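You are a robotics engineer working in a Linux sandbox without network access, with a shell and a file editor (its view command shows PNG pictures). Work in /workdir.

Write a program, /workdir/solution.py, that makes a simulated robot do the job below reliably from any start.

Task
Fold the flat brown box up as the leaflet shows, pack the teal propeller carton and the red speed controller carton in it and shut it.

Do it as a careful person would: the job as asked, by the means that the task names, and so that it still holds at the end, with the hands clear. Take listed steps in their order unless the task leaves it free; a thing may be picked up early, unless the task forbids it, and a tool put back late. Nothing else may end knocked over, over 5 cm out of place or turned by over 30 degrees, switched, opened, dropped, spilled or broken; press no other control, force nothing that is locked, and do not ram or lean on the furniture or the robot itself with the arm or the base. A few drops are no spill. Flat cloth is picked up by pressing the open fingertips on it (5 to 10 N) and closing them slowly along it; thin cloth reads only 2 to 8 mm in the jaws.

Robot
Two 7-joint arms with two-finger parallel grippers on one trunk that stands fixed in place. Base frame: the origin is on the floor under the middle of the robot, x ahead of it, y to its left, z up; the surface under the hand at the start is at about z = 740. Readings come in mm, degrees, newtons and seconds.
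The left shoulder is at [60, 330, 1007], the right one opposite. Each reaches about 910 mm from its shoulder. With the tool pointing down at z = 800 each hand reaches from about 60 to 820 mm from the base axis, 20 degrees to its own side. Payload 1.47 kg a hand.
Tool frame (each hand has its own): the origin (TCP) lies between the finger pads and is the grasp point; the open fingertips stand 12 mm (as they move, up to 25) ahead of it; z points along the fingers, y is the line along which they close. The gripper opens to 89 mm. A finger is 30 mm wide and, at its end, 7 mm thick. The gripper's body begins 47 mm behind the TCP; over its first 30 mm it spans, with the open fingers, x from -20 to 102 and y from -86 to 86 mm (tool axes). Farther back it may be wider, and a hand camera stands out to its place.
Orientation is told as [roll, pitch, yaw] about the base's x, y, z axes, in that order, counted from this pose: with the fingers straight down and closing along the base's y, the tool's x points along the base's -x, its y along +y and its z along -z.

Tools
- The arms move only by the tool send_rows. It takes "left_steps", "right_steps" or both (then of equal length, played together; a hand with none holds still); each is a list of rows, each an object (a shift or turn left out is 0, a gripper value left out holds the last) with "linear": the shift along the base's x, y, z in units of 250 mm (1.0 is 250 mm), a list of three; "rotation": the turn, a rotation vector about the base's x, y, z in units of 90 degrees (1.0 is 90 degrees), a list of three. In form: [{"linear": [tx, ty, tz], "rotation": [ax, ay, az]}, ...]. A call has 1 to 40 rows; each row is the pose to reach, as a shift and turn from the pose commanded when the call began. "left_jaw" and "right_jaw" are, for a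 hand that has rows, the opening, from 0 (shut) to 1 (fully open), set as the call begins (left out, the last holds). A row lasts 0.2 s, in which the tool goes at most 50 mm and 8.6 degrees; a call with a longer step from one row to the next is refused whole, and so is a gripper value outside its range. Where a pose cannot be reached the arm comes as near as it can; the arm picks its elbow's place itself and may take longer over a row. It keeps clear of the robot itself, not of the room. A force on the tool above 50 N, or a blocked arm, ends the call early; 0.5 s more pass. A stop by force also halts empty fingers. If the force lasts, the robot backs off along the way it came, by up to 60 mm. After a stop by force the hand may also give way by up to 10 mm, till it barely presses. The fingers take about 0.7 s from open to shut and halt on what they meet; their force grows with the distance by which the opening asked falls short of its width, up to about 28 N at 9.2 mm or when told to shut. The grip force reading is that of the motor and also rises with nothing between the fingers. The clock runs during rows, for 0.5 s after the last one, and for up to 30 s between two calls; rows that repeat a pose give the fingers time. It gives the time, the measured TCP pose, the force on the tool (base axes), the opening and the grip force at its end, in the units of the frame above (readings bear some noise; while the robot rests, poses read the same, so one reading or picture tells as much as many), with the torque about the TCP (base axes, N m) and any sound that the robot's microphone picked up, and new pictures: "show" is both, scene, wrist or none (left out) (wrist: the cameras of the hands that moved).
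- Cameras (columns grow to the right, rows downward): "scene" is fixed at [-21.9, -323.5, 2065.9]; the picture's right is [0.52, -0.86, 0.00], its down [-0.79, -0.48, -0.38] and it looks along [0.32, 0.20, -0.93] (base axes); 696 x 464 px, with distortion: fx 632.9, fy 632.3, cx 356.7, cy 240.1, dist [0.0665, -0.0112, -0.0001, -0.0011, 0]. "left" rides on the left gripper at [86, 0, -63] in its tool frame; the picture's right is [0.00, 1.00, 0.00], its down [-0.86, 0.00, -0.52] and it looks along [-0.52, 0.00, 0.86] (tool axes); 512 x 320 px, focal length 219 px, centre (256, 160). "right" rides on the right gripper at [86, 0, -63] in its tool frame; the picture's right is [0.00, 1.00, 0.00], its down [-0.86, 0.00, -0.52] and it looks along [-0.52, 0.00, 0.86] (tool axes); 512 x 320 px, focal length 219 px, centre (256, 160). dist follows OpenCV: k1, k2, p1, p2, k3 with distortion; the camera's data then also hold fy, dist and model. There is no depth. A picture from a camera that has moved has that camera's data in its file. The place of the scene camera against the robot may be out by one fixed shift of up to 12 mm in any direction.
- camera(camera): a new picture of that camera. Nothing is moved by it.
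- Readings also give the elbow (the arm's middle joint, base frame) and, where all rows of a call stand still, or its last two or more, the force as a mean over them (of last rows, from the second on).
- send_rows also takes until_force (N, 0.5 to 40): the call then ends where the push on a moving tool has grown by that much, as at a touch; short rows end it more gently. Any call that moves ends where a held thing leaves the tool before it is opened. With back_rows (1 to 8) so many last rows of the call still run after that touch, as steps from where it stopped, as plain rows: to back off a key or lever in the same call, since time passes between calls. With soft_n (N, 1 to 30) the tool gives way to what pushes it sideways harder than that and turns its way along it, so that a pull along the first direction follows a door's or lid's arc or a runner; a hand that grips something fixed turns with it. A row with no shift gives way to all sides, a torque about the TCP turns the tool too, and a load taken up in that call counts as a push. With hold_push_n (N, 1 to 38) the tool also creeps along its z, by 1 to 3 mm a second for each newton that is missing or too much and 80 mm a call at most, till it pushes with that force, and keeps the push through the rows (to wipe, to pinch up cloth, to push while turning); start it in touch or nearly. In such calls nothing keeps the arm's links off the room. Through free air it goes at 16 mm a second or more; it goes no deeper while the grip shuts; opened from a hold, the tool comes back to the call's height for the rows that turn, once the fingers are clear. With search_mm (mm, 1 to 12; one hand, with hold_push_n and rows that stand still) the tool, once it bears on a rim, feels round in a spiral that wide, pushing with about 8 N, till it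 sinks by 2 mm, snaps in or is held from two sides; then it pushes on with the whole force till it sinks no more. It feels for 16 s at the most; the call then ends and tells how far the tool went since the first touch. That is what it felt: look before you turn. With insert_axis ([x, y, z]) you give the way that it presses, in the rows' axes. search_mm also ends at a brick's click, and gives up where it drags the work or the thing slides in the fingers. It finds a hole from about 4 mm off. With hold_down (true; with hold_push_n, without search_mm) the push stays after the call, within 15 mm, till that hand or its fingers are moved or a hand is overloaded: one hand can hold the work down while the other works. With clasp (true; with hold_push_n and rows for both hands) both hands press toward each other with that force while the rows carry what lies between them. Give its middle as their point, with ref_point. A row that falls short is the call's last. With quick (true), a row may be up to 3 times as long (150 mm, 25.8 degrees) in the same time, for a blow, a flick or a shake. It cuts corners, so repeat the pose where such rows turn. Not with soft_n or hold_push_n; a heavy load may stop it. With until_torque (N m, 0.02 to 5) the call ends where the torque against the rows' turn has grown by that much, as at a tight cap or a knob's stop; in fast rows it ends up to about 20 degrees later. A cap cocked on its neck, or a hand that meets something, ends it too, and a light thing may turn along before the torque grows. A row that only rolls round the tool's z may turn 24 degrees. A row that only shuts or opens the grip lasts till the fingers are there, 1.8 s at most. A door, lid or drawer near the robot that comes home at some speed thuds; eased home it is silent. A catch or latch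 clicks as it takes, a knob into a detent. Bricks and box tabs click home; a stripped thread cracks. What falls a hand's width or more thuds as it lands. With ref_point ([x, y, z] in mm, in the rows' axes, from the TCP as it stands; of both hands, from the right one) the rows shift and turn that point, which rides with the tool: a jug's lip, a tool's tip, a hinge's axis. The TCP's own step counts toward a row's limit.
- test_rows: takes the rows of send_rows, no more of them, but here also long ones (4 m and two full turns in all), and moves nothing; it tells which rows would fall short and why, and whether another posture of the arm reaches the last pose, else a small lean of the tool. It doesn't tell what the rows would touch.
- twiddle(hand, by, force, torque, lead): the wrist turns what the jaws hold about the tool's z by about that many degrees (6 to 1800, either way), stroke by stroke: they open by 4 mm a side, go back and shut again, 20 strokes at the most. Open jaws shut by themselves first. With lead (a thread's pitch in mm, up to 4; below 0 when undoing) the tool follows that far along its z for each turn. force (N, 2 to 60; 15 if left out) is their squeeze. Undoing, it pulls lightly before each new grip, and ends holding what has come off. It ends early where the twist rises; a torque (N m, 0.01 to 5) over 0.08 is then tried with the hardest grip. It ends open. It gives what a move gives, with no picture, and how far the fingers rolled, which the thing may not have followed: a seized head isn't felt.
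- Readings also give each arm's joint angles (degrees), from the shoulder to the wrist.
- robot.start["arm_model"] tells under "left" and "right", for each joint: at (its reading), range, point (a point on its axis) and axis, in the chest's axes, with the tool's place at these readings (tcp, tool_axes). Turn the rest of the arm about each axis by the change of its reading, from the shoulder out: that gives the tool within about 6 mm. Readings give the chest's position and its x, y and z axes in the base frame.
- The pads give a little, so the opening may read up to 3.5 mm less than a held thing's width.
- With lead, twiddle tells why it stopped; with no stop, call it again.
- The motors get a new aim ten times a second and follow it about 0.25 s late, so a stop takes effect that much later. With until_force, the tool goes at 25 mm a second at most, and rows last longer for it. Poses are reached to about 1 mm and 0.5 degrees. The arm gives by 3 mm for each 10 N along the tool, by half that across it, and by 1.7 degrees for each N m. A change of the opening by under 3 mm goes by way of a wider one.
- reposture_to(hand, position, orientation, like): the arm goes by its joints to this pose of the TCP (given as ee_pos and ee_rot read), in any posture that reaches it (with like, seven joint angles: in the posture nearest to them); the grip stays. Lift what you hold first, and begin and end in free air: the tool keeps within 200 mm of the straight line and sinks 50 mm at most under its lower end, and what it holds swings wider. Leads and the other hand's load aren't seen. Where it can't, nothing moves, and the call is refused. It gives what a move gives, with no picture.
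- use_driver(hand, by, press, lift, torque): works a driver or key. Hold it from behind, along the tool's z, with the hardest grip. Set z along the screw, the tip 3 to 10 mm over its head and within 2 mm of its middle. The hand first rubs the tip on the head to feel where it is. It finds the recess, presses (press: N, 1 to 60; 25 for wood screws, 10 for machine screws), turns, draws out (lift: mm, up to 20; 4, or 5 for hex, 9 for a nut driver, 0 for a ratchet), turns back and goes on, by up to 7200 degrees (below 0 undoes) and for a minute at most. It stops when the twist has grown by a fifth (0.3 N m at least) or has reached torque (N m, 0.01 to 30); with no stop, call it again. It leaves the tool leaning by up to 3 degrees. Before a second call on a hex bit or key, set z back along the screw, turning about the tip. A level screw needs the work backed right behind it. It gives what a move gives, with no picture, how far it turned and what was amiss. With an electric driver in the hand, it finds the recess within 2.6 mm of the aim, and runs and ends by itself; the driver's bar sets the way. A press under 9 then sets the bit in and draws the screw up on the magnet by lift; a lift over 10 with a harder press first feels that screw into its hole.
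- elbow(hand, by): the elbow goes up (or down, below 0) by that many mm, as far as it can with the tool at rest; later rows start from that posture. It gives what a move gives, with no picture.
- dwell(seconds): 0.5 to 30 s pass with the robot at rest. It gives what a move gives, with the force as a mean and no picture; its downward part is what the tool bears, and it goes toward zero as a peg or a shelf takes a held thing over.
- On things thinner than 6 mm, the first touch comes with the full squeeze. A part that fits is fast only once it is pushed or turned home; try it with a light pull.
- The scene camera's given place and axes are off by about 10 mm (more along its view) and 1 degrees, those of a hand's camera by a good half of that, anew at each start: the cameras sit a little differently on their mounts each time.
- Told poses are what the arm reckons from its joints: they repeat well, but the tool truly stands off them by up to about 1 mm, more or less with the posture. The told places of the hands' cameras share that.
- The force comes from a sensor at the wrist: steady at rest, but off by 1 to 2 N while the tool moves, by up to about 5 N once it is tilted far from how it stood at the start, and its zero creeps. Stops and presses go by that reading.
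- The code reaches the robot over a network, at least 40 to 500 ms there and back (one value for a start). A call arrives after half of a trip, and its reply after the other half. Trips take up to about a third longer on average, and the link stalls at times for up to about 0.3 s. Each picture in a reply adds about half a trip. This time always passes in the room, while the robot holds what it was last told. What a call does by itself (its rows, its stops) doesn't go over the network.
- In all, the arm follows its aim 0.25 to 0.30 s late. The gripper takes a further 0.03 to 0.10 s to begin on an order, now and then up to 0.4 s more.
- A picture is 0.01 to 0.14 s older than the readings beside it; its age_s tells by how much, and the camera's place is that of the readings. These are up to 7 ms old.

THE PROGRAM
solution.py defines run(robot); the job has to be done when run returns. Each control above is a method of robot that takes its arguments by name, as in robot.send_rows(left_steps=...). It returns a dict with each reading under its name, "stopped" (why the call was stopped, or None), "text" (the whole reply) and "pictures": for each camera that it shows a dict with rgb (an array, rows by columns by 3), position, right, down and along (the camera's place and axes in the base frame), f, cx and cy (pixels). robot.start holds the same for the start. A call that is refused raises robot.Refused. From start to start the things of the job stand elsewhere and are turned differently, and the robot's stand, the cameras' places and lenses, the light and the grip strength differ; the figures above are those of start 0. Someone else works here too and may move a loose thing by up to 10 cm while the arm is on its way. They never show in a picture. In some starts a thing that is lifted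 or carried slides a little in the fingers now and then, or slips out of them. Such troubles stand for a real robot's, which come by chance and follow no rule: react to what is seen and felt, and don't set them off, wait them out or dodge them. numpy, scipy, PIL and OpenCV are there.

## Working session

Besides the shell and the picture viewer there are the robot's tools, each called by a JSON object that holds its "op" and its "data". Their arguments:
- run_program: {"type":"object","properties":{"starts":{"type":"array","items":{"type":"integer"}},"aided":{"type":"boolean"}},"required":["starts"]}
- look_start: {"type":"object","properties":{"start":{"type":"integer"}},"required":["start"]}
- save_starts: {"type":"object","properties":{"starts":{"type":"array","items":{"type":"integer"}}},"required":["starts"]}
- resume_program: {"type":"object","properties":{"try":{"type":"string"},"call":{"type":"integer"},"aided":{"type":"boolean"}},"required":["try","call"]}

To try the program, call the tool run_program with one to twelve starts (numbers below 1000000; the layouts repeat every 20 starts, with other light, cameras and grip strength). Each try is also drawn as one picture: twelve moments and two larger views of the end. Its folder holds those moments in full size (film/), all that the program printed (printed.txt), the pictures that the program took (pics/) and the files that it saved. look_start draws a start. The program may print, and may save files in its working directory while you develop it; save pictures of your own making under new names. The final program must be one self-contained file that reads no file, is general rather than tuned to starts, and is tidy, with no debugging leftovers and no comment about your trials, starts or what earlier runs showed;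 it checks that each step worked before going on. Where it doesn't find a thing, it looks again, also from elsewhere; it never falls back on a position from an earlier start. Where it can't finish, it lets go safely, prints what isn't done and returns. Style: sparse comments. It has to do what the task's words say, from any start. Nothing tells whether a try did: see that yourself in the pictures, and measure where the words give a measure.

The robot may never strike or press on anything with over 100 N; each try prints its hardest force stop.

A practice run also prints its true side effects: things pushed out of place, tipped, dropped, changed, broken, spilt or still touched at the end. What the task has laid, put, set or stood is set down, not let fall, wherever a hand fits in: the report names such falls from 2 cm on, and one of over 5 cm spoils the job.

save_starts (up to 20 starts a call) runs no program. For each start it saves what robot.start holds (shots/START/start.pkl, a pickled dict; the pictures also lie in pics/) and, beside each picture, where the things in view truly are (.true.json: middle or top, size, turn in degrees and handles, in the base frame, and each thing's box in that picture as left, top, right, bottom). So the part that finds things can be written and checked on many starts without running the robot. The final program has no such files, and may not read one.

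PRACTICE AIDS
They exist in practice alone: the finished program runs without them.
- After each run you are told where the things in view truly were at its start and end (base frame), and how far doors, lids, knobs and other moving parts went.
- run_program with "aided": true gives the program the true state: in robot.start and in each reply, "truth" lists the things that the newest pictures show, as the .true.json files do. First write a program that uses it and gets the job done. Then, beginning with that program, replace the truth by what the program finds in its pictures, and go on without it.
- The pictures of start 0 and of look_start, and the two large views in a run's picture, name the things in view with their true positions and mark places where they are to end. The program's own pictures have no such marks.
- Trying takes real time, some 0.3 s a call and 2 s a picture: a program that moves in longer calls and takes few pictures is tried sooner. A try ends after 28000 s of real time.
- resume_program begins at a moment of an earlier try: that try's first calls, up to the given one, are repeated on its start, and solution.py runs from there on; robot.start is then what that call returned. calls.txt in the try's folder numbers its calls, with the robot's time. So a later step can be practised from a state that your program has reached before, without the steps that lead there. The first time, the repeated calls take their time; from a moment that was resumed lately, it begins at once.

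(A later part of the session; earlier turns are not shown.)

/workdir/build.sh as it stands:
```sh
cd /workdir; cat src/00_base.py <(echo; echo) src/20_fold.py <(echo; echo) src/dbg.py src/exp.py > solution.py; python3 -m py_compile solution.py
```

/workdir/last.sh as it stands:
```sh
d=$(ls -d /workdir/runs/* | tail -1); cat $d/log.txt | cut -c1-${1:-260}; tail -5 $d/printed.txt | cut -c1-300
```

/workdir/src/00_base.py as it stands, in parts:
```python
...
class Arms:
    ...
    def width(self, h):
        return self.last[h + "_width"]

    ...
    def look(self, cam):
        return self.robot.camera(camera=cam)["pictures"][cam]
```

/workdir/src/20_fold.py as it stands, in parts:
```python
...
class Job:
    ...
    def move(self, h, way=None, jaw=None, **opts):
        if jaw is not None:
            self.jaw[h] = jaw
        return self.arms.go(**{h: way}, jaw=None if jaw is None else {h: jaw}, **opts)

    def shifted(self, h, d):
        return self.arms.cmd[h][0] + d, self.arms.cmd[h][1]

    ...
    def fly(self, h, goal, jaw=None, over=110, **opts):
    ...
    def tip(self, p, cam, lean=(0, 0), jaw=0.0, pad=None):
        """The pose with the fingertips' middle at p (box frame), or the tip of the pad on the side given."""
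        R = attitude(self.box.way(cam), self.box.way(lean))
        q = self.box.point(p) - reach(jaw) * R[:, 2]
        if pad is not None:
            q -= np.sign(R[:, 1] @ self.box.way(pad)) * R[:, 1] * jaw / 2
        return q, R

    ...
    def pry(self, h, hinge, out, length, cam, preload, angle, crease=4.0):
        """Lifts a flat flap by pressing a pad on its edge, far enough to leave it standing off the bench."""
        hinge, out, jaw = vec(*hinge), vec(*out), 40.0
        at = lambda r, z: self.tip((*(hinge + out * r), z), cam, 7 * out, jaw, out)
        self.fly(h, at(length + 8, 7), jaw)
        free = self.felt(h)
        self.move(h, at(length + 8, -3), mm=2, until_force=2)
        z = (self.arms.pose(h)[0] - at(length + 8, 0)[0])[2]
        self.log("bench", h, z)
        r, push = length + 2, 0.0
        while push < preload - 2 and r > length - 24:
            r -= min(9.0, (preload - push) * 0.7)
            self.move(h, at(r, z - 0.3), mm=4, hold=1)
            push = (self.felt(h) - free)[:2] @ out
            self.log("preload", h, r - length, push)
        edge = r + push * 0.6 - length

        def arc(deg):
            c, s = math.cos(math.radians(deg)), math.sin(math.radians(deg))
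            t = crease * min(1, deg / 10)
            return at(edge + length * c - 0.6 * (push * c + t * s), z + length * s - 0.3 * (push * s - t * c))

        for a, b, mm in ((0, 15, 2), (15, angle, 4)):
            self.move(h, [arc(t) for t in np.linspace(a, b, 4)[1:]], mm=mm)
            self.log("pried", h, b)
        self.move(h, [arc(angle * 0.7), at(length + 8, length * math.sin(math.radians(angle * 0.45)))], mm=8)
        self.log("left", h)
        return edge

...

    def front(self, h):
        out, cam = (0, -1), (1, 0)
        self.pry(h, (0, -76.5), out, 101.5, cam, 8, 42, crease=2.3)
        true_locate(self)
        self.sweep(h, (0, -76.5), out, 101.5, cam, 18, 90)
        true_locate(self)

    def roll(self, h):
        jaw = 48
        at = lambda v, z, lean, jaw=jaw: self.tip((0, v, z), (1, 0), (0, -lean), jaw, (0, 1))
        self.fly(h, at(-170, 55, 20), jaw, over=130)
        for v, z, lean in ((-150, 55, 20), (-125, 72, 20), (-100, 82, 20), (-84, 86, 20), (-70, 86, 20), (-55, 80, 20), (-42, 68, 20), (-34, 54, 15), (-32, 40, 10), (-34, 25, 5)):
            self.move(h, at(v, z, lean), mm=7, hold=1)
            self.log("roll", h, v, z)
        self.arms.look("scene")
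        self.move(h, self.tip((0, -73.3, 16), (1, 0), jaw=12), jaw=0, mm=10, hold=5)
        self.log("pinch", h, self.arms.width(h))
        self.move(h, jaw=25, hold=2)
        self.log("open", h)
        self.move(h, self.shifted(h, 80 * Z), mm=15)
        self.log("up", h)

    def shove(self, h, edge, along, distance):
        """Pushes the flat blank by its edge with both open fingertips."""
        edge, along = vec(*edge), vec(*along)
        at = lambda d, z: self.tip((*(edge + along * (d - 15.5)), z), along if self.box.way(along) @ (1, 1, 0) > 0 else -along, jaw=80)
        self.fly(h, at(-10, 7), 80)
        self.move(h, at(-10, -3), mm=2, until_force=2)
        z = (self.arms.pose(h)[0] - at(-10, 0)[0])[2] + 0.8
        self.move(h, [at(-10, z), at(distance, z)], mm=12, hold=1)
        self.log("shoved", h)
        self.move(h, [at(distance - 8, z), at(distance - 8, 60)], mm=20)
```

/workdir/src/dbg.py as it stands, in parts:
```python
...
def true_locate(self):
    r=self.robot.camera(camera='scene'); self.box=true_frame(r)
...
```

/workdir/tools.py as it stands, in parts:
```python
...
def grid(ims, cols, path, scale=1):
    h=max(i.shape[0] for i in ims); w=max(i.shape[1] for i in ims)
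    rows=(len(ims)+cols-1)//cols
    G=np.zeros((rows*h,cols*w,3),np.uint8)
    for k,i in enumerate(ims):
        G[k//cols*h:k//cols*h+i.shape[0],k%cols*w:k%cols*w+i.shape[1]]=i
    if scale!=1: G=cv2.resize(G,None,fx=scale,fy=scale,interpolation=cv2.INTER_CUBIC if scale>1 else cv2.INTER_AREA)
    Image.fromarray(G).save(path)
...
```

```bash
cd /workdir; bash last.sh
```

```text
130s touch l stopped [0.3 -16.3 4.8] F [-0.3 -0.7 1.7] sL=67 sR=66 efL=92 efR=93 ebR=-1 [-4.2 2.6] 0 
131s press l  [0.3 -16.5 3.4] F [-6.7 4.5 21.4] sL=67 sR=66 efL=92 efR=93 ebR=-1 [-4.2 2.6] 0 
133s hold l  [0.5 -16.5 3.2] F [-10.8 -0.0 33.3] sL=67 sR=66 efL=92 efR=93 ebR=-1 [-4.2 2.6] 0 
139s ear1 r  [-74.9 107.3 16.9] F [-2.2 0.2 0.0] sL=67 sR=92 efL=92 efR=93 ebR=45 [1.0 0.1] 0 
141s ear2 r  [-76.4 98.2 17.3] F [-0.1 0.7 0.4] sL=67 sR=85 efL=92 efR=93 ebR=81 [1.0 0.1] 0 
143s ear3 r  [-83.7 40.2 17.6] F [-0.0 0.1 0.3] sL=67 sR=72 efL=92 efR=92 ebR=143 [1.0 0.1] 0 
146s ear4 r 9.8  [-82.3 41.7 16.4] F [3.7 -0.6 0.1] sL=67 sR=89 efL=92 efR=92 ebR=172 [1.0 0.1] 0 
149s ear5 r  [-82.6 40.5 81.3] F [-0.4 -0.5 0.2] sL=67 sR=74 efL=92 efR=92 ebR=96 [2.0 0.2] 0 
155s ear1 r  [76.0 107.0 17.4] F [1.6 0.0 -0.3] sL=91 sR=74 efL=92 efR=92 ebL=49 ebR=96 [2.0 0.2] 0 
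156s ear2 r  [76.9 98.7 17.4] F [-0.3 0.2 0.5] sL=83 sR=74 efL=92 efR=92 ebL=80 ebR=96 [2.0 0.2] 0 
160s ear3 r  [83.9 40.3 17.3] F [-1.1 -0.7 0.8] sL=72 sR=74 efL=92 efR=92 ebL=138 ebR=96 [2.0 0.2] 0 
162s ear4 r 9.8  [86.2 42.1 17.3] F [-0.2 2.0 3.1] sL=90 sR=74 efL=92 efR=92 ebL=172 ebR=96 [3.0 0.3] 0 
164s ear5 r  [84.4 41.5 80.5] F [-0.4 -0.3 0.2] sL=73 sR=74 efL=92 efR=92 ebL=94 ebR=96 [3.0 0.3] 0 
176s touch r stopped [-0.6 39.8 5.2] F [-0.5 -0.0 0.4] sL=73 sR=74 efL=92 efR=92 ebL=93 ebR=96 [0.0 0.0] 0 
178s press r  [-0.7 40.3 3.8] F [-2.5 -3.0 13.3] sL=73 sR=74 efL=92 efR=92 ebL=93 ebR=96 [0.0 0.0] 0 
179s hold r  [1.7 37.9 3.3] F [-6.6 7.4 29.3] sL=73 sR=74 efL=92 efR=92 ebL=93 ebR=96 [2.2 -1.8] 0 
184s bench l 0.9 stopped [-0.4 -165.6 3.3] F [-0.4 -0.3 0.5] sL=72 sR=74 efL=92 efR=92 ebL=93 ebR=96 [1.1 -0.9] 0 
186s preload l -3.6 9.2  [-0.1 -159.3 2.8] F [-1.5 -9.6 2.1] sL=72 sR=74 efL=92 efR=92 ebL=93 ebR=96 [1.1 -0.9] 0 
189s pried l 15  [-0.0 -154.2 29.7] F [-1.0 -8.3 1.4] sL=72 sR=74 efL=92 efR=92 ebL=93 ebR=96 fw=7 top=9 in=8 [1.1 -0.9] 0 
193s pried l 42  [-0.7 -128.6 69.1] F [-0.2 -0.3 0.3] sL=72 sR=74 efL=92 efR=92 ebL=93 ebR=96 fw=2 top=-2 in=-1 [1.1 -0.9] 1 
196s left l  [-0.8 -166.2 33.8] F [-0.1 -0.3 0.4] sL=72 sR=74 efL=92 efR=92 ebL=93 ebR=96 fw=2 top=-2 in=-1 [1.1 -0.9] 1 
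198s under l  [-0.2 -146.7 22.2] F [-0.3 -0.4 0.1] sL=72 sR=74 efL=92 efR=92 ebL=93 ebR=96 fw=2 top=-2 in=-1 [0.0 0.0] 0 
202s swept l  [-0.3 -55.4 92.2] F [-0.2 -0.2 0.3] sL=72 sR=74 efL=92 efR=92 ebL=93 ebR=96 fw=2 top=-2 in=-1 [0.1 -1.0] 0 
205s back l  [-0.1 -137.8 128.4] F [-0.4 -0.0 0.2] sL=72 sR=74 efL=92 efR=92 ebL=93 ebR=96 fw=2 top=-2 in=-1 [0.1 -1.0] 0 
210s roll l -150 55  [-0.0 -171.2 46.2] F [-0.3 -0.4 0.5] sL=72 sR=74 efL=92 efR=92 ebL=93 ebR=96 fw=2 top=-2 in=-1 [0.0 0.0] 0 
212s roll l -125 72  [0.4 -146.3 63.2] F [-0.2 -0.2 0.3] sL=72 sR=74 efL=92 efR=92 ebL=93 ebR=96 fw=2 top=-2 in=-1 [0.0 0.0] 0 
215s roll l -100 82  [-0.7 -121.6 72.8] F [-0.3 -0.2 0.2] sL=72 sR=74 efL=92 efR=92 ebL=93 ebR=96 fw=2 top=-2 in=-1 [1.0 0.1] 0 
216s roll l -84 86  [-0.1 -106.2 76.1] F [-0.3 -0.1 0.5] sL=72 sR=74 efL=92 efR=92 ebL=93 ebR=96 fw=2 top=-2 in=-1 [1.0 0.1] 0 
217s roll l -70 86  [-0.3 -92.1 76.2] F [-0.0 -0.5 0.4] sL=72 sR=74 efL=92 efR=92 ebL=93 ebR=96 fw=2 top=-2 in=-1 [1.0 0.1] 0 
219s roll l -55 80  [-0.6 -77.0 71.0] F [-0.3 -0.3 0.4] sL=72 sR=74 efL=92 efR=92 ebL=93 ebR=96 fw=2 top=-2 in=-1 [1.0 0.1] 0 
220s roll l -42 68  [-0.6 -64.2 58.4] F [-0.2 -0.3 0.7] sL=72 sR=74 efL=92 efR=92 ebL=93 ebR=96 fw=2 top=-2 in=-1 [1.0 0.1] 0 
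222s roll l -34 54  [0.0 -56.6 46.7] F [-0.1 -0.3 0.6] sL=72 sR=74 efL=92 efR=92 ebL=93 ebR=96 fw=2 top=-2 in=-1 [1.0 0.1] 0 
223s roll l -32 40  [-0.2 -55.1 34.5] F [-0.4 -0.1 0.4] sL=72 sR=74 efL=92 efR=92 ebL=93 ebR=96 fw=2 top=-2 in=-1 [1.1 -0.9] 0 
225s roll l -34 25  [0.1 -57.4 21.7] F [-0.3 -0.1 0.2] sL=72 sR=74 efL=92 efR=92 ebL=93 ebR=96 fw=2 top=-2 in=-1 [1.1 -0.9] 0 
227s pinch l 0.0  [0.4 -73.2 15.8] F [-0.3 -0.3 0.4] sL=72 sR=74 efL=92 efR=92 ebL=93 ebR=96 fw=3 top=-2 in=-1 [1.1 -0.9] 0 
229s open l  [0.6 -73.3 14.8] F [-0.4 -0.3 0.2] sL=72 sR=74 efL=92 efR=92 ebL=93 ebR=96 fw=3 top=-2 in=-1 [1.1 -0.9] 0 
231s up l  [0.1 -73.4 94.8] F [-0.3 -0.4 0.2] sL=72 sR=74 efL=92 efR=92 ebL=93 ebR=96 fw=3 top=-2 in=-1 [1.1 -0.9] 0 
```

```bash
cd /workdir; grep -n "" runs/019_start8/calls.txt | sed -n '84,96p'; python3 - <<'E'
s=open('src/20_fold.py').read()
s=s.replace('''        for a, b, mm in ((0, 15, 2), (15, angle, 4)):''','''        for a, b, mm in ((0, 15, 2), (15, 30, 3), (30, 45, 4), (45, angle, 4)):''')
a=s.index("    def front(self"); b=s.index("    def roll(")
s=s[:a]+'''    def front(self, h):
        out, cam = (0, -1), (1, 0)
        self.pry(h, (0, -129), out, 49, cam, 14, 65)
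        true_locate(self)
        at = lambda v, z: self.tip((0, v, z), cam, (0, -10), 40, out)
        for v, z in ((-185, 8), (-168, 8), (-160, 20), (-150, 35), (-135, 52), (-115, 68), (-95, 78), (-76, 82), (-60, 80)):
            self.move(h, at(v, z), mm=6, hold=1)
            self.log("carry", h, v, z)
        self.move(h, [at(-100, 85), at(-150, 80), at(-160, 110)], mm=15)
        self.log("rest", h)

'''+s[b:]
open('src/20_fold.py','w').write(s)
E
cat > src/exp.py <<'E'
@quiet
def run(robot):
    j=Job(robot); j.table=740.; true_locate(j)
    j.front('left')
    robot.camera(camera='scene')
E
bash build.sh; cat runs/019_start8/calls.txt | awk '$2>170 && $2<190'
```

```text
84:84 168.2 s camera
85:85 170.1 s send_rows
86:86 173.6 s send_rows
87:87 174.5 s send_rows
88:88 176.4 s send_rows
89:89 177.7 s send_rows
90:90 179.4 s send_rows
91:91 179.6 s camera
92:92 182.3 s send_rows
93:93 184.2 s send_rows
94:94 185.7 s send_rows
95:95 189.4 s send_rows
96:96 193.3 s send_rows
85 170.1 s send_rows
86 173.6 s send_rows
87 174.5 s send_rows
88 176.4 s send_rows
89 177.7 s send_rows
90 179.4 s send_rows
91 179.6 s camera
92 182.3 s send_rows
93 184.2 s send_rows
94 185.7 s send_rows
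95 189.4 s send_rows
```

{"op": "resume_program", "data": {"try": "019_start8", "call": 91, "aided": true}}

```text
start 8: the program ran to its end; ended at 215 s after 21 calls; force stops 0; side effects: spares box is still touched; picture: runs/020_start8/film.png
truly, at the start (base frame, mm): flat brown box middle [485.0, 188.0, 741.0], turned -176.0 degrees; teal propeller carton middle [389.0, -320.0, 750.0], turned -37.0 degrees; flat brown box inside top [485.0, 186.0, 743.0], turned -176.0 degrees; red speed controller carton middle [493.0, -232.0, 750.0], turned 114.0 degrees; flat brown box right side middle [374.0, 181.0, 741.0], turned to 0.0 degrees (shut 90.0, open 0.0); flat brown box lid flap middle [504.0, -100.0, 741.0], turned to 0.0 degrees (shut 90.0, open 0.0); flat brown box back wall middle [492.0, 87.0, 741.0], turned to -0.0 degrees (shut 90.0, open 0.0); flat brown box right back ear middle [381.0, 80.0, 741.0], turned to 0.0 degrees (shut 90.0, open 0.0); flat brown box front wall middle [479.0, 289.0, 741.0], turned to -0.0 degrees (shut 90.0, open 0.0); flat brown box right front ear middle [368.0, 283.0, 741.0], turned to -0.0 degrees (shut 90.0, open 0.0); flat brown box right lid wing middle [398.0, -19.0, 741.0], turned to 0.0 degrees (shut 90.0, open 0.0); flat brown box wall top middle [477.0, 317.0, 741.0], turned to -0.0 degrees (shut 90.0, open 0.0); flat brown box left side middle [596.0, 195.0, 741.0], turned to 0.0 degrees (shut 90.0, open 0.0); flat brown box lid middle [498.0, -9.0, 741.0], turned to 0.0 degrees (shut 90.0, open 0.0); flat brown box left back ear middle [602.0, 95.0, 741.0], turned to 0.0 degrees (shut 90.0, open 0.0); flat brown box inner wall middle [475.0, 344.0, 741.0], turned to 0.0 degrees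 (shut 90.0, open 0.0)
truly, at the end (base frame, mm): flat brown box middle [447.0, 193.0, 741.0], turned -174.0 degrees; flat brown box inside top [448.0, 191.0, 743.0], turned -174.0 degrees; flat brown box back wall middle [457.0, 92.0, 742.0], turned to 0.3 degrees (shut 90.0, open 0.0); flat brown box right back ear middle [388.0, 116.0, 773.0], turned to 95.9 degrees (shut 90.0, open 0.0); flat brown box left back ear middle [522.0, 128.0, 773.0], turned to 93.2 degrees (shut 90.0, open 0.0); flat brown box inner wall middle [435.0, 319.0, 801.0], turned to 24.7 degrees (shut 90.0, open 0.0); flat brown box wall top middle [436.0, 309.0, 776.0], turned to 6.3 degrees (shut 90.0, open 0.0); flat brown box right side middle [355.0, 184.0, 765.0], turned to 73.8 degrees (shut 90.0, open 0.0); flat brown box left side middle [541.0, 202.0, 765.0], turned to 72.5 degrees (shut 90.0, open 0.0); flat brown box front wall middle [438.0, 288.0, 757.0], turned to 40.1 degrees (shut 90.0, open 0.0); flat brown box right front ear middle [376.0, 258.0, 773.0], turned to 92.4 degrees (shut 90.0, open 0.0); flat brown box left front ear middle [506.0, 271.0, 774.0], turned to 92.2 degrees (shut 90.0, open 0.0); flat brown box lid middle [467.0, -4.0, 742.0], turned to -0.3 degrees (shut 90.0, open 0.0); flat brown box right lid wing middle [367.0, -17.0, 742.0], turned to 0.0 degrees (shut 90.0, open 0.0); flat brown box left lid wing middle [567.0, 3.0, 742.0], turned to 0.0 degrees (shut 90.0, open 0.0); flat brown box lid flap middle [475.0, -95.0, 742.0], turned to 0.0 degrees (shut 90.0, open 0.0)
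truly, parts that move: flat brown box right side turns from 90 (shut) to 0 (open) degrees: 0 at the start, 0 to 91.6 on the way, 73.8 at the end; flat brown box lid flap turns from 90 (shut) to 0 (open) degrees: 0 at the start, 0 to 0 on the way, 0 at the end; flat brown box back wall turns from 90 (shut) to 0 (open) degrees: -0 at the start, -0 to 0.3 on the way, 0.3 at the end; flat brown box right back ear turns from 90 (shut) to 0 (open) degrees: 0 at the start, -1 to 172.1 on the way, 95.9 at the end; flat brown box front wall turns from 90 (shut) to 0 (open) degrees: -0 at the start, -0.1 to 83.8 on the way, 40.1 at the end; flat brown box right front ear turns from 90 (shut) to 0 (open) degrees: -0 at the start, -0 to 92.6 on the way, 92.4 at the end; flat brown box right lid wing turns from 90 (shut) to 0 (open) degrees: 0 at the start, 0 to 0 on the way, 0 at the end; flat brown box wall top turns from 90 (shut) to 0 (open) degrees: -0 at the start, -0 to 18.3 on the way, 6.3 at the end
```

```bash
cd /workdir; bash last.sh | sed -E 's/sL=.*ebR=[0-9]+//'
```

```text
184s bench l 0.8 stopped [-0.7 -166.3 3.2] F [-0.2 -0.3 0.4]  [1.1 -0.9] 0 
186s preload l -7.0 13.7  [0.5 -158.5 3.2] F [-0.5 -13.7 0.1]  [1.1 -0.9] 0 
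188s pried l 15  [0.6 -156.4 16.8] F [0.3 -14.6 2.3]  top=8 in=8 [1.1 -0.9] 0 
190s pried l 30  [0.7 -152.0 27.8] F [-0.5 -13.5 3.9]  top=15 in=15 [1.1 -0.9] 0 
192s pried l 45  [0.8 -143.9 38.0] F [-1.9 -12.3 7.3]  top=18 in=28 [1.1 -0.9] 0 
194s pried l 65  [0.8 -128.5 47.4] F [-2.6 -6.7 7.8]  top=17 in=54 [1.1 -0.9] 0 
196s left l  [0.2 -166.7 26.1] F [-0.4 -0.2 0.3]  top=6 in=24 [1.1 -0.9] 0 
198s carry l -185 8  [0.0 -165.3 11.1] F [-0.3 -0.1 -0.2]  top=6 in=24 [0.0 0.0] 1 
199s carry l -168 8  [0.6 -149.6 11.7] F [0.5 -3.0 0.8]  top=6 in=26 [0.0 0.0] 1 
201s carry l -160 20  [0.7 -141.2 24.2] F [0.2 -2.9 0.9]  fw=2 top=10 in=36 [0.0 0.0] 1 
202s carry l -150 35  [-0.1 -131.0 38.2] F [0.7 -1.8 0.3]  fw=10 top=12 in=40 [0.0 0.0] 1 
204s carry l -135 52  [-0.5 -115.6 55.1] F [-1.0 -1.8 -0.6]  fw=22 top=14 in=43 [0.0 0.0] 1 
206s carry l -115 68  [0.0 -95.8 71.7] F [-0.8 -2.1 -0.2]  fw=41 top=14 in=41 [0.0 0.0] 1 
208s carry l -95 78  [-0.2 -75.7 81.7] F [-0.5 -2.0 0.4]  fw=58 top=12 in=38 [0.0 0.0] 1 
210s carry l -76 82  [0.1 -56.8 85.4] F [-0.2 -1.9 -0.4]  fw=73 top=12 in=36 [0.0 0.0] 1 
211s carry l -60 80  [0.1 -40.8 83.9] F [0.3 -1.8 1.9]  fw=84 top=12 in=37 [0.0 0.0] 1 
215s rest l  [0.1 -141.3 112.3] F [-0.5 -0.0 0.3]  fw=40 top=6 in=25 [0.1 -1.0] 1 
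```

```bash
cd /workdir; tail -2 runs/020_start8/calls.txt; python3 - <<'E'
s=open('src/20_fold.py').read()
a=s.index("    def roll("); b=s.index("    def shove(")
s=s[:a]+'''    def roll(self, h):
        jaw = 52
        at = lambda v, z, lean=0: self.tip((0, v, z), (1, 0), (0, -lean), jaw, (0, 1))
        self.fly(h, at(-135, 66), jaw, over=125)
        for v, z in ((-115, 66), (-95, 76), (-75, 80), (-58, 78), (-46, 70), (-38, 58), (-36, 46), (-38, 34), (-42, 24)):
            self.move(h, at(v, z), mm=6, hold=1)
            self.log("roll", h, v, z)
        self.arms.look("scene")
        self.move(h, self.tip((0, -70, 18), (1, 0), jaw=28), jaw=28, mm=10, hold=1)
        self.log("pinch", h, self.arms.width(h))
        self.move(h, self.tip((0, -73.3, 16), (1, 0), jaw=12), jaw=0, mm=10, hold=5)
        self.log("pinch", h, self.arms.width(h))
        self.move(h, jaw=25, hold=2)
        self.log("open", h)
        self.move(h, self.shifted(h, 80 * Z), mm=15)
        self.log("up", h)

'''+s[b:]
open('src/20_fold.py','w').write(s)
E
cat > src/exp.py <<'E'
@quiet
def run(robot):
    j=Job(robot); j.table=740.; true_locate(j)
    j.roll('left')
    robot.camera(camera='scene')
E
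bash build.sh
```

```text
111 214.6 s send_rows
112 214.8 s camera
```

{"op": "resume_program", "data": {"try": "020_start8", "call": 112, "aided": true}}

```text
start 8: the program ran to its end; ended at 239 s after 17 calls; force stops 0; side effects: spares box is still touched; picture: runs/021_start8/film.png
truly, at the start (base frame, mm): flat brown box middle [485.0, 188.0, 741.0], turned -176.0 degrees; teal propeller carton middle [389.0, -320.0, 750.0], turned -37.0 degrees; flat brown box inside top [485.0, 186.0, 743.0], turned -176.0 degrees; red speed controller carton middle [493.0, -232.0, 750.0], turned 114.0 degrees; flat brown box right side middle [374.0, 181.0, 741.0], turned to 0.0 degrees (shut 90.0, open 0.0); flat brown box lid flap middle [504.0, -100.0, 741.0], turned to 0.0 degrees (shut 90.0, open 0.0); flat brown box back wall middle [492.0, 87.0, 741.0], turned to -0.0 degrees (shut 90.0, open 0.0); flat brown box right back ear middle [381.0, 80.0, 741.0], turned to 0.0 degrees (shut 90.0, open 0.0); flat brown box front wall middle [479.0, 289.0, 741.0], turned to -0.0 degrees (shut 90.0, open 0.0); flat brown box right front ear middle [368.0, 283.0, 741.0], turned to -0.0 degrees (shut 90.0, open 0.0); flat brown box right lid wing middle [398.0, -19.0, 741.0], turned to 0.0 degrees (shut 90.0, open 0.0); flat brown box wall top middle [477.0, 317.0, 741.0], turned to -0.0 degrees (shut 90.0, open 0.0); flat brown box left side middle [596.0, 195.0, 741.0], turned to 0.0 degrees (shut 90.0, open 0.0); flat brown box lid middle [498.0, -9.0, 741.0], turned to 0.0 degrees (shut 90.0, open 0.0); flat brown box left back ear middle [602.0, 95.0, 741.0], turned to 0.0 degrees (shut 90.0, open 0.0); flat brown box inner wall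 middle [475.0, 344.0, 741.0], turned to 0.0 degrees (shut 90.0, open 0.0)
truly, at the end (base frame, mm): flat brown box middle [448.0, 193.0, 741.0], turned -174.0 degrees; flat brown box inside top [448.0, 192.0, 743.0], turned -174.0 degrees; flat brown box back wall middle [458.0, 93.0, 742.0], turned to 0.3 degrees (shut 90.0, open 0.0); flat brown box right back ear middle [388.0, 117.0, 773.0], turned to 95.9 degrees (shut 90.0, open 0.0); flat brown box left back ear middle [522.0, 129.0, 773.0], turned to 93.2 degrees (shut 90.0, open 0.0); flat brown box inner wall middle [435.0, 325.0, 796.0], turned to 23.5 degrees (shut 90.0, open 0.0); flat brown box wall top middle [436.0, 312.0, 772.0], turned to 5.3 degrees (shut 90.0, open 0.0); flat brown box right side middle [355.0, 184.0, 765.0], turned to 73.8 degrees (shut 90.0, open 0.0); flat brown box front wall middle [438.0, 290.0, 756.0], turned to 35.7 degrees (shut 90.0, open 0.0); flat brown box left side middle [541.0, 202.0, 765.0], turned to 72.5 degrees (shut 90.0, open 0.0); flat brown box right front ear middle [376.0, 259.0, 773.0], turned to 92.4 degrees (shut 90.0, open 0.0); flat brown box left front ear middle [507.0, 271.0, 774.0], turned to 92.1 degrees (shut 90.0, open 0.0); flat brown box lid middle [467.0, -3.0, 742.0], turned to -0.3 degrees (shut 90.0, open 0.0); flat brown box right lid wing middle [367.0, -16.0, 742.0], turned to 0.0 degrees (shut 90.0, open 0.0); flat brown box left lid wing middle [568.0, 4.0, 742.0], turned to 0.0 degrees (shut 90.0, open 0.0); flat brown box lid flap middle [476.0, -94.0, 742.0], turned to 0.0 degrees (shut 90.0, open 0.0)
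truly, parts that move: flat brown box right side turns from 90 (shut) to 0 (open) degrees: 0 at the start, 0 to 73.9 on the way, 73.8 at the end; flat brown box lid flap turns from 90 (shut) to 0 (open) degrees: 0 at the start, 0 to 0 on the way, 0 at the end; flat brown box back wall turns from 90 (shut) to 0 (open) degrees: -0 at the start, -0 to 0.3 on the way, 0.3 at the end; flat brown box right back ear turns from 90 (shut) to 0 (open) degrees: 0 at the start, 0 to 96 on the way, 95.9 at the end; flat brown box front wall turns from 90 (shut) to 0 (open) degrees: -0 at the start, -0.1 to 83.8 on the way, 35.7 at the end; flat brown box right front ear turns from 90 (shut) to 0 (open) degrees: -0 at the start, -0 to 92.4 on the way, 92.4 at the end; flat brown box right lid wing turns from 90 (shut) to 0 (open) degrees: 0 at the start, 0 to 0 on the way, 0 at the end; flat brown box wall top turns from 90 (shut) to 0 (open) degrees: -0 at the start, -0 to 18.3 on the way, 5.3 at the end
```

```bash
cd /workdir; bash last.sh
```

```text
219s roll l -115 66  [-0.3 -140.5 66.0] F [-0.5 -0.4 0.3] sL=72 sR=74 efL=92 efR=92 ebL=93 ebR=96 fw=36 top=5 in=24 [1.0 0.1] 0 
220s roll l -95 76  [0.2 -120.8 76.3] F [-0.2 -0.6 0.1] sL=72 sR=74 efL=92 efR=92 ebL=93 ebR=96 fw=36 top=5 in=24 [1.0 0.1] 0 
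222s roll l -75 80  [0.0 -100.5 80.2] F [-0.1 -0.3 0.2] sL=72 sR=74 efL=92 efR=92 ebL=93 ebR=96 fw=36 top=5 in=24 [1.0 0.1] 0 
224s roll l -58 78  [0.3 -83.3 77.8] F [-0.2 -0.2 0.3] sL=72 sR=74 efL=92 efR=92 ebL=93 ebR=96 fw=36 top=5 in=24 [1.0 0.1] 0 
225s roll l -46 70  [0.3 -72.2 69.9] F [-0.3 -0.4 0.2] sL=72 sR=74 efL=92 efR=92 ebL=93 ebR=96 fw=36 top=5 in=24 [1.0 0.1] 0 
227s roll l -38 58  [-0.2 -63.7 58.5] F [-0.2 -0.4 0.4] sL=72 sR=74 efL=92 efR=92 ebL=93 ebR=96 fw=36 top=5 in=24 [1.0 0.1] 0 
228s roll l -36 46  [-0.1 -62.6 46.0] F [-0.2 -0.4 0.2] sL=72 sR=74 efL=92 efR=92 ebL=93 ebR=96 fw=36 top=5 in=24 [1.0 0.1] 0 
230s roll l -38 34  [-0.1 -64.3 33.9] F [-0.3 -0.2 0.4] sL=72 sR=74 efL=92 efR=92 ebL=93 ebR=96 fw=36 top=5 in=24 [1.0 0.1] 0 
231s roll l -42 24  [-0.1 -67.8 24.3] F [-0.3 -0.3 0.3] sL=72 sR=74 efL=92 efR=92 ebL=93 ebR=96 fw=36 top=5 in=24 [1.0 0.1] 0 
233s pinch l 28.1  [0.4 -70.0 17.8] F [-0.3 -0.4 0.3] sL=72 sR=74 efL=92 efR=92 ebL=93 ebR=96 fw=36 top=5 in=24 [1.0 0.1] 0 
234s pinch l 0.0  [0.4 -73.6 16.9] F [-0.2 -0.4 0.3] sL=72 sR=74 efL=92 efR=92 ebL=93 ebR=96 fw=36 top=5 in=24 [1.0 0.1] 0 
236s open l  [-0.0 -73.4 16.6] F [-0.1 -0.1 0.4] sL=72 sR=74 efL=92 efR=92 ebL=93 ebR=96 fw=36 top=5 in=24 [1.0 0.1] 0 
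238s up l  [0.2 -73.3 96.4] F [-0.4 -0.6 -0.1] sL=72 sR=74 efL=92 efR=92 ebL=93 ebR=96 fw=36 top=5 in=24 [1.0 0.1] 0 
```

```bash
cd /workdir; sed -i 's/self.fly(h, at(-135, 66), jaw, over=125)/self.fly(h, at(-170, 60), jaw, over=125)/; s/for v, z in ((-115, 66), (-95, 76)/for v, z in ((-140, 60), (-115, 70), (-95, 78)/' src/20_fold.py; bash build.sh
```

```text
(no output)
```

{"op": "resume_program", "data": {"try": "020_start8", "call": 112, "aided": true}}

```text
start 8: the program ran to its end; ended at 241 s after 18 calls; force stops 0; side effects: spares box is still touched; spares box inner is still touched; picture: runs/022_start8/film.png
truly, at the start (base frame, mm): flat brown box middle [485.0, 188.0, 741.0], turned -176.0 degrees; teal propeller carton middle [389.0, -320.0, 750.0], turned -37.0 degrees; flat brown box inside top [485.0, 186.0, 743.0], turned -176.0 degrees; red speed controller carton middle [493.0, -232.0, 750.0], turned 114.0 degrees; flat brown box right side middle [374.0, 181.0, 741.0], turned to 0.0 degrees (shut 90.0, open 0.0); flat brown box lid flap middle [504.0, -100.0, 741.0], turned to 0.0 degrees (shut 90.0, open 0.0); flat brown box back wall middle [492.0, 87.0, 741.0], turned to -0.0 degrees (shut 90.0, open 0.0); flat brown box right back ear middle [381.0, 80.0, 741.0], turned to 0.0 degrees (shut 90.0, open 0.0); flat brown box front wall middle [479.0, 289.0, 741.0], turned to -0.0 degrees (shut 90.0, open 0.0); flat brown box right front ear middle [368.0, 283.0, 741.0], turned to -0.0 degrees (shut 90.0, open 0.0); flat brown box right lid wing middle [398.0, -19.0, 741.0], turned to 0.0 degrees (shut 90.0, open 0.0); flat brown box wall top middle [477.0, 317.0, 741.0], turned to -0.0 degrees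 (shut 90.0, open 0.0); flat brown box left side middle [596.0, 195.0, 741.0], turned to 0.0 degrees (shut 90.0, open 0.0); flat brown box lid middle [498.0, -9.0, 741.0], turned to 0.0 degrees (shut 90.0, open 0.0); flat brown box left back ear middle [602.0, 95.0, 741.0], turned to 0.0 degrees (shut 90.0, open 0.0); flat brown box inner wall middle [475.0, 344.0, 741.0], turned to 0.0 degrees (shut 90.0, open 0.0)
truly, at the end (base frame, mm): flat brown box middle [448.0, 193.0, 741.0], turned -174.0 degrees; flat brown box inside top [448.0, 192.0, 743.0], turned -174.0 degrees; flat brown box inner wall middle [441.0, 265.0, 814.0], turned to 46.0 degrees (shut 90.0, open 0.0); flat brown box wall top middle [440.0, 281.0, 793.0], turned to 7.6 degrees (shut 90.0, open 0.0); flat brown box back wall middle [458.0, 93.0, 742.0], turned to 0.4 degrees (shut 90.0, open 0.0); flat brown box front wall middle [440.0, 275.0, 766.0], turned to 77.1 degrees (shut 90.0, open 0.0); flat brown box right back ear middle [388.0, 117.0, 772.0], turned to 95.9 degrees (shut 90.0, open 0.0); flat brown box left back ear middle [522.0, 129.0, 773.0], turned to 93.2 degrees (shut 90.0, open 0.0); flat brown box right front ear middle [376.0, 259.0, 773.0], turned to 92.6 degrees (shut 90.0, open 0.0); flat brown box left front ear middle [507.0, 271.0, 774.0], turned to 92.4 degrees (shut 90.0, open 0.0); flat brown box right side middle [355.0, 184.0, 765.0], turned to 74.0 degrees (shut 90.0, open 0.0); flat brown box left side middle [541.0, 203.0, 765.0], turned to 72.6 degrees (shut 90.0, open 0.0); flat brown box lid middle [467.0, -3.0, 742.0], turned to -0.4 degrees (shut 90.0, open 0.0); flat brown box right lid wing middle [367.0, -16.0, 742.0], turned to 0.0 degrees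 (shut 90.0, open 0.0); flat brown box left lid wing middle [568.0, 4.0, 742.0], turned to 0.0 degrees (shut 90.0, open 0.0); flat brown box lid flap middle [476.0, -94.0, 742.0], turned to 0.0 degrees (shut 90.0, open 0.0)
truly, parts that move: flat brown box right side turns from 90 (shut) to 0 (open) degrees: 0 at the start, 0 to 74.9 on the way, 74 at the end; flat brown box lid flap turns from 90 (shut) to 0 (open) degrees: 0 at the start, 0 to 0 on the way, 0 at the end; flat brown box back wall turns from 90 (shut) to 0 (open) degrees: -0 at the start, -0 to 0.4 on the way, 0.4 at the end; flat brown box right back ear turns from 90 (shut) to 0 (open) degrees: 0 at the start, 0 to 95.9 on the way, 95.9 at the end; flat brown box front wall turns from 90 (shut) to 0 (open) degrees: -0 at the start, -0 to 94.8 on the way, 77.1 at the end; flat brown box right front ear turns from 90 (shut) to 0 (open) degrees: -0 at the start, -0 to 108 on the way, 92.6 at the end; flat brown box right lid wing turns from 90 (shut) to 0 (open) degrees: 0 at the start, 0 to 0 on the way, 0 at the end; flat brown box wall top turns from 90 (shut) to 0 (open) degrees: -0 at the start, -0 to 16.4 on the way, 7.6 at the end
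```

```bash
cd /workdir; bash last.sh
```

```text
219s roll l -140 60  [-0.2 -165.9 60.4] F [-0.1 -0.8 0.2] sL=72 sR=74 efL=92 efR=92 ebL=93 ebR=96 fw=46 top=6 in=26 [1.0 0.1] 0 
221s roll l -115 70  [-0.2 -141.4 69.6] F [-0.6 -1.1 -0.1] sL=72 sR=74 efL=92 efR=92 ebL=93 ebR=96 fw=61 top=7 in=27 [1.0 0.1] 0 
223s roll l -95 78  [-0.1 -120.3 78.3] F [-0.3 -1.5 0.4] sL=72 sR=74 efL=92 efR=92 ebL=93 ebR=96 fw=74 top=8 in=28 [1.0 0.1] 0 
224s roll l -75 80  [-0.4 -100.5 80.2] F [-0.5 -1.5 0.4] sL=72 sR=74 efL=92 efR=92 ebL=93 ebR=96 fw=85 top=9 in=30 [1.0 0.1] 0 
226s roll l -58 78  [0.3 -83.7 78.4] F [-0.2 -2.0 0.7] sL=72 sR=74 efL=97 efR=98 ebL=93 ebR=96 fw=92 top=10 in=34 [1.0 0.1] 0 
228s roll l -46 70  [0.1 -71.7 71.0] F [0.1 -1.3 2.2] sL=72 sR=74 efL=106 efR=107 ebL=93 ebR=96 fw=95 top=14 in=42 [1.0 0.1] 0 
229s roll l -38 58  [0.6 -62.3 61.2] F [-0.2 0.7 4.8] sL=73 sR=73 efL=107 efR=107 ebL=93 ebR=96 fw=95 top=16 in=51 [1.0 0.1] 0 
231s roll l -36 46  [1.3 -59.4 49.6] F [-0.1 1.1 6.0] sL=74 sR=74 efL=108 efR=108 ebL=93 ebR=96 fw=94 top=16 in=55 [1.0 0.1] 0 
233s roll l -38 34  [1.1 -62.5 37.8] F [1.4 0.5 4.7] sL=74 sR=74 efL=98 efR=98 ebL=93 ebR=96 fw=87 top=16 in=62 [1.0 0.1] 0 
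234s roll l -42 24  [1.1 -65.7 28.4] F [-0.2 1.3 6.9] sL=74 sR=74 efL=94 efR=94 ebL=93 ebR=96 fw=84 top=16 in=65 [1.0 0.1] 0 
235s pinch l 41.3  [1.6 -68.3 24.0] F [-0.8 0.2 10.2] sL=74 sR=74 efL=96 efR=96 ebL=93 ebR=96 fw=86 top=10 in=72 [1.0 0.1] 0 
237s pinch l 41.0  [1.5 -71.7 23.7] F [-3.6 -0.7 14.8] sL=75 sR=75 efL=92 efR=92 ebL=93 ebR=96 fw=82 top=10 in=76 [1.0 0.1] 0 
239s open l  [1.6 -71.6 23.7] F [-1.8 0.8 -0.2] sL=75 sR=75 efL=92 efR=92 ebL=93 ebR=96 fw=82 top=10 in=77 [1.0 0.1] 0 
241s up l stopped [-0.9 -73.8 63.5] F [-0.5 -1.3 2.6] sL=73 sR=74 efL=92 efR=93 ebL=93 ebR=96 fw=77 top=8 in=46 [1.0 0.1] 0 
```

```bash
cd /workdir; ls runs/022_start8/pics runs/022_start8/film; tail -19 runs/022_start8/calls.txt | tr '\n' ';'
cat > src/exp.py <<'E'
@quiet
def run(robot):
    j=Job(robot); j.table=740.
    r=robot.camera(camera='left'); print(r['left_width'], r['left_ee_pos'], r['left_ee_rot'])
    for t in r['truth']: print(t['name'],t.get('centre'),t.get('pivot'),t.get('now'),t.get('handles'))
    robot.camera(camera='right')
E
bash build.sh
```

```text
runs/022_start8/film:
00_215s.png
01_215s.png
02_215s.png
03_215s.png
04_215s.png
05_228s.png
06_228s.png
07_234s.png
08_234s.png
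09_241s.png
10_241s.png
11_241s.png

runs/022_start8/pics:
145_scene.json
145_scene.png
146_scene.json
146_scene.png
159_scene.json
159_scene.png
164_scene.json
164_scene.png
112 214.8 s camera;113 215.1 s camera;114 217.1 s send_rows;115 219.0 s send_rows;116 221.0 s send_rows;117 222.7 s send_rows;118 224.5 s send_rows;119 226.0 s send_rows;120 227.5 s send_rows;121 229.0 s send_rows;122 231.1 s send_rows;123 232.7 s send_rows;124 234.0 s send_rows;125 234.2 s camera;126 235.4 s send_rows;127 237.4 s send_rows;128 239.1 s send_rows;129 240.8 s send_rows;130 241.1 s camera;
```

{"op": "resume_program", "data": {"try": "022_start8", "call": 122, "aided": true}}

```text
start 8: the program ran to its end; ended at 232 s after 1 calls; force stops 0; side effects: spares box is still touched; spares box inner is still touched; picture: runs/023_start8/film.png
truly, at the start (base frame, mm): flat brown box middle [485.0, 188.0, 741.0], turned -176.0 degrees; teal propeller carton middle [389.0, -320.0, 750.0], turned -37.0 degrees; flat brown box inside top [485.0, 186.0, 743.0], turned -176.0 degrees; red speed controller carton middle [493.0, -232.0, 750.0], turned 114.0 degrees; flat brown box right side middle [374.0, 181.0, 741.0], turned to 0.0 degrees (shut 90.0, open 0.0); flat brown box lid flap middle [504.0, -100.0, 741.0], turned to 0.0 degrees (shut 90.0, open 0.0); flat brown box back wall middle [492.0, 87.0, 741.0], turned to -0.0 degrees (shut 90.0, open 0.0); flat brown box right back ear middle [381.0, 80.0, 741.0], turned to 0.0 degrees (shut 90.0, open 0.0); flat brown box front wall middle [479.0, 289.0, 741.0], turned to -0.0 degrees (shut 90.0, open 0.0); flat brown box right front ear middle [368.0, 283.0, 741.0], turned to -0.0 degrees (shut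 90.0, open 0.0); flat brown box right lid wing middle [398.0, -19.0, 741.0], turned to 0.0 degrees (shut 90.0, open 0.0); flat brown box wall top middle [477.0, 317.0, 741.0], turned to -0.0 degrees (shut 90.0, open 0.0); flat brown box left side middle [596.0, 195.0, 741.0], turned to 0.0 degrees (shut 90.0, open 0.0); flat brown box lid middle [498.0, -9.0, 741.0], turned to 0.0 degrees (shut 90.0, open 0.0); flat brown box left back ear middle [602.0, 95.0, 741.0], turned to 0.0 degrees (shut 90.0, open 0.0); flat brown box inner wall middle [475.0, 344.0, 741.0], turned to 0.0 degrees (shut 90.0, open 0.0)
truly, at the end (base frame, mm): flat brown box middle [448.0, 193.0, 741.0], turned -174.0 degrees; flat brown box inside top [448.0, 191.0, 743.0], turned -174.0 degrees; flat brown box inner wall middle [443.0, 240.0, 803.0], turned to 55.2 degrees (shut 90.0, open 0.0); flat brown box wall top middle [441.0, 264.0, 794.0], turned to 15.9 degrees (shut 90.0, open 0.0); flat brown box front wall middle [441.0, 267.0, 766.0], turned to 94.4 degrees (shut 90.0, open 0.0); flat brown box back wall middle [458.0, 92.0, 742.0], turned to 0.3 degrees (shut 90.0, open 0.0); flat brown box right back ear middle [388.0, 116.0, 772.0], turned to 95.9 degrees (shut 90.0, open 0.0); flat brown box left back ear middle [521.0, 128.0, 773.0], turned to 93.2 degrees (shut 90.0, open 0.0); flat brown box right front ear middle [375.0, 250.0, 773.0], turned to 107.9 degrees (shut 90.0, open 0.0); flat brown box left front ear middle [508.0, 263.0, 773.0], turned to 107.9 degrees (shut 90.0, open 0.0); flat brown box right side middle [355.0, 184.0, 765.0], turned to 73.9 degrees (shut 90.0, open 0.0); flat brown box left side middle [541.0, 202.0, 765.0], turned to 73.9 degrees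 (shut 90.0, open 0.0); flat brown box lid middle [467.0, -3.0, 742.0], turned to -0.3 degrees (shut 90.0, open 0.0); flat brown box right lid wing middle [367.0, -16.0, 742.0], turned to 0.0 degrees (shut 90.0, open 0.0); flat brown box left lid wing middle [567.0, 3.0, 742.0], turned to 0.0 degrees (shut 90.0, open 0.0); flat brown box lid flap middle [476.0, -94.0, 742.0], turned to 0.0 degrees (shut 90.0, open 0.0)
truly, parts that move: flat brown box right side turns from 90 (shut) to 0 (open) degrees: 0 at the start, 0 to 73.9 on the way, 73.9 at the end; flat brown box lid flap turns from 90 (shut) to 0 (open) degrees: 0 at the start, 0 to 0 on the way, 0 at the end; flat brown box back wall turns from 90 (shut) to 0 (open) degrees: -0 at the start, -0 to 0.3 on the way, 0.3 at the end; flat brown box right back ear turns from 90 (shut) to 0 (open) degrees: 0 at the start, 0 to 95.9 on the way, 95.9 at the end; flat brown box front wall turns from 90 (shut) to 0 (open) degrees: -0 at the start, -0 to 94.8 on the way, 94.4 at the end; flat brown box right front ear turns from 90 (shut) to 0 (open) degrees: -0 at the start, -0 to 108 on the way, 107.9 at the end; flat brown box right lid wing turns from 90 (shut) to 0 (open) degrees: 0 at the start, 0 to 0 on the way, 0 at the end; flat brown box wall top turns from 90 (shut) to 0 (open) degrees: -0 at the start, -0 to 15.9 on the way, 15.9 at the end
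```

```bash
cd /workdir; bash last.sh | grep -i -E "wall|^[0-9]"; d=$(ls -d runs/* | tail -1); ls $d/pics; python3 -c "
from tools import *
import glob
ims=[np.array(Image.open(p).convert('RGB')) for p in sorted(glob.glob('$d/pics/*_left.png'))[-1:]+sorted(glob.glob('$d/pics/*_right.png'))[-1:]]
grid(ims,2,'tmp/a.png',1.3)
"
```

```text
158_left.json
158_left.png
```

View /workdir/tmp/a.png

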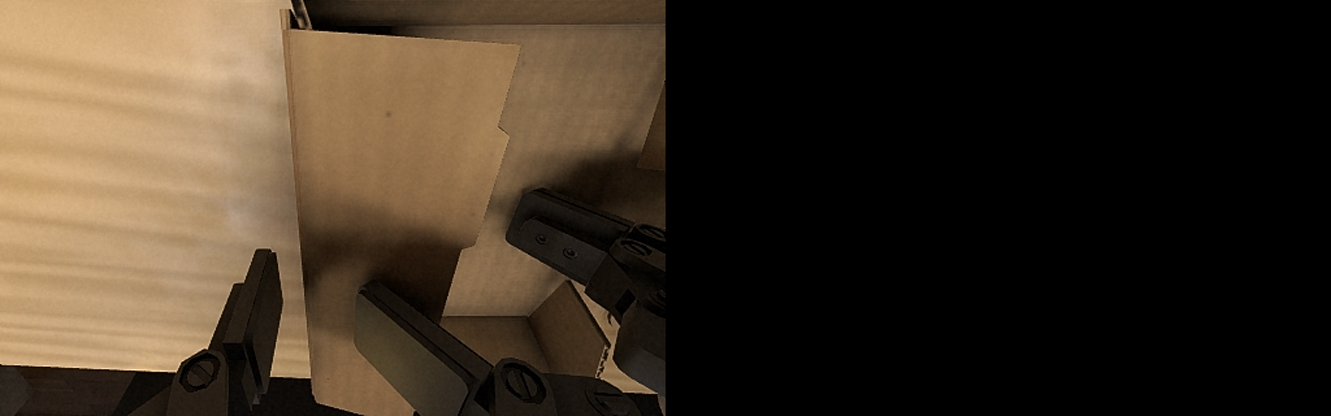

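```bash
cd /workdir; python3 - <<'E'
s=open('src/20_fold.py').read()
a=s.index("    def roll("); b=s.index("    def shove(")
s=s[:a]+'''    def roll(self, h):
        at = lambda v, z, lean=0: self.tip((0, v, z), (1, 0), (0, -lean))
        self.fly(h, at(-165, 60), 0, over=125)
        self.move(h, [at(v, z) for v, z in ((-140, 60), (-115, 70), (-95, 78), (-75, 80))], mm=8)
        for v, z in ((-58, 78), (-46, 70), (-38, 58), (-36, 46), (-38, 34), (-44, 24), (-52, 18), (-62, 14), (-72, 12)):
            self.move(h, at(v, z), mm=6, hold=1)
            self.log("roll", h, v, z)
        self.arms.look("left")
        self.move(h, [at(-40, 30), at(-30, 60), at(-40, 120)], mm=10, hold=1)
        self.log("up", h)

'''+s[b:]
open('src/20_fold.py','w').write(s)
E
cat > src/exp.py <<'E'
@quiet
def run(robot):
    j=Job(robot); j.table=740.; true_locate(j)
    j.roll('left')
    robot.camera(camera='scene')
E
bash build.sh
```

```text
(no output)
```

{"op": "resume_program", "data": {"try": "020_start8", "call": 112, "aided": true}}

```text
start 8: the program ran to its end; ended at 238 s after 15 calls; force stops 6, the hardest at 62 N; side effects: spares box is still touched; spares box inner is still touched; picture: runs/024_start8/film.png
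truly, at the start (base frame, mm): flat brown box middle [485.0, 188.0, 741.0], turned -176.0 degrees; teal propeller carton middle [389.0, -320.0, 750.0], turned -37.0 degrees; flat brown box inside top [485.0, 186.0, 743.0], turned -176.0 degrees; red speed controller carton middle [493.0, -232.0, 750.0], turned 114.0 degrees; flat brown box right side middle [374.0, 181.0, 741.0], turned to 0.0 degrees (shut 90.0, open 0.0); flat brown box lid flap middle [504.0, -100.0, 741.0], turned to 0.0 degrees (shut 90.0, open 0.0); flat brown box back wall middle [492.0, 87.0, 741.0], turned to -0.0 degrees (shut 90.0, open 0.0); flat brown box right back ear middle [381.0, 80.0, 741.0], turned to 0.0 degrees (shut 90.0, open 0.0); flat brown box front wall middle [479.0, 289.0, 741.0], turned to -0.0 degrees (shut 90.0, open 0.0); flat brown box right front ear middle [368.0, 283.0, 741.0], turned to -0.0 degrees (shut 90.0, open 0.0); flat brown box right lid wing middle [398.0, -19.0, 741.0], turned to 0.0 degrees (shut 90.0, open 0.0); flat brown box wall top middle [477.0, 317.0, 741.0], turned to -0.0 degrees (shut 90.0, open 0.0); flat brown box left side middle [596.0, 195.0, 741.0], turned to 0.0 degrees (shut 90.0, open 0.0); flat brown box lid middle [498.0, -9.0, 741.0], turned to 0.0 degrees (shut 90.0, open 0.0); flat brown box left back ear middle [602.0, 95.0, 741.0], turned to 0.0 degrees (shut 90.0, open 0.0); flat brown box inner wall middle [475.0, 344.0, 741.0], turned to 0.0 degrees (shut 90.0, open 0.0)
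truly, at the end (base frame, mm): flat brown box middle [455.0, 197.0, 741.0], turned -175.0 degrees; flat brown box inside top [455.0, 195.0, 743.0], turned -175.0 degrees; flat brown box inner wall middle [451.0, 237.0, 798.0], turned to 50.1 degrees (shut 90.0, open 0.0); flat brown box wall top middle [449.0, 263.0, 793.0], turned to 24.2 degrees (shut 90.0, open 0.0); flat brown box back wall middle [464.0, 96.0, 741.0], turned to 0.0 degrees (shut 90.0, open 0.0); flat brown box right back ear middle [394.0, 121.0, 773.0], turned to 95.9 degrees (shut 90.0, open 0.0); flat brown box front wall middle [449.0, 269.0, 766.0], turned to 99.5 degrees (shut 90.0, open 0.0); flat brown box left back ear middle [529.0, 131.0, 773.0], turned to 93.1 degrees (shut 90.0, open 0.0); flat brown box left front ear middle [523.0, 257.0, 772.0], turned to 130.7 degrees (shut 90.0, open 0.0); flat brown box right front ear middle [377.0, 243.0, 771.0], turned to 134.5 degrees (shut 90.0, open 0.0); flat brown box right side middle [362.0, 189.0, 765.0], turned to 72.5 degrees (shut 90.0, open 0.0); flat brown box left side middle [549.0, 205.0, 765.0], turned to 72.1 degrees (shut 90.0, open 0.0); flat brown box lid middle [472.0, 0.0, 742.0], turned to -0.0 degrees (shut 90.0, open 0.0); flat brown box right lid wing middle [372.0, -11.0, 742.0], turned to 0.0 degrees (shut 90.0, open 0.0); flat brown box left lid wing middle [573.0, 6.0, 742.0], turned to 0.0 degrees (shut 90.0, open 0.0); flat brown box lid flap middle [480.0, -91.0, 742.0], turned to 0.0 degrees (shut 90.0, open 0.0)
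truly, parts that move: flat brown box right side turns from 90 (shut) to 0 (open) degrees: 0 at the start, 0 to 73.9 on the way, 72.5 at the end; flat brown box lid flap turns from 90 (shut) to 0 (open) degrees: 0 at the start, 0 to 0 on the way, 0 at the end; flat brown box back wall turns from 90 (shut) to 0 (open) degrees: -0 at the start, -0 to 0.4 on the way, 0 at the end; flat brown box right back ear turns from 90 (shut) to 0 (open) degrees: 0 at the start, 0 to 95.9 on the way, 95.9 at the end; flat brown box front wall turns from 90 (shut) to 0 (open) degrees: -0 at the start, -0 to 99.5 on the way, 99.5 at the end; flat brown box right front ear turns from 90 (shut) to 0 (open) degrees: -0 at the start, -0 to 135 on the way, 134.5 at the end; flat brown box right lid wing turns from 90 (shut) to 0 (open) degrees: 0 at the start, 0 to 0 on the way, 0 at the end; flat brown box wall top turns from 90 (shut) to 0 (open) degrees: -0 at the start, -0 to 24.2 on the way, 24.2 at the end
```

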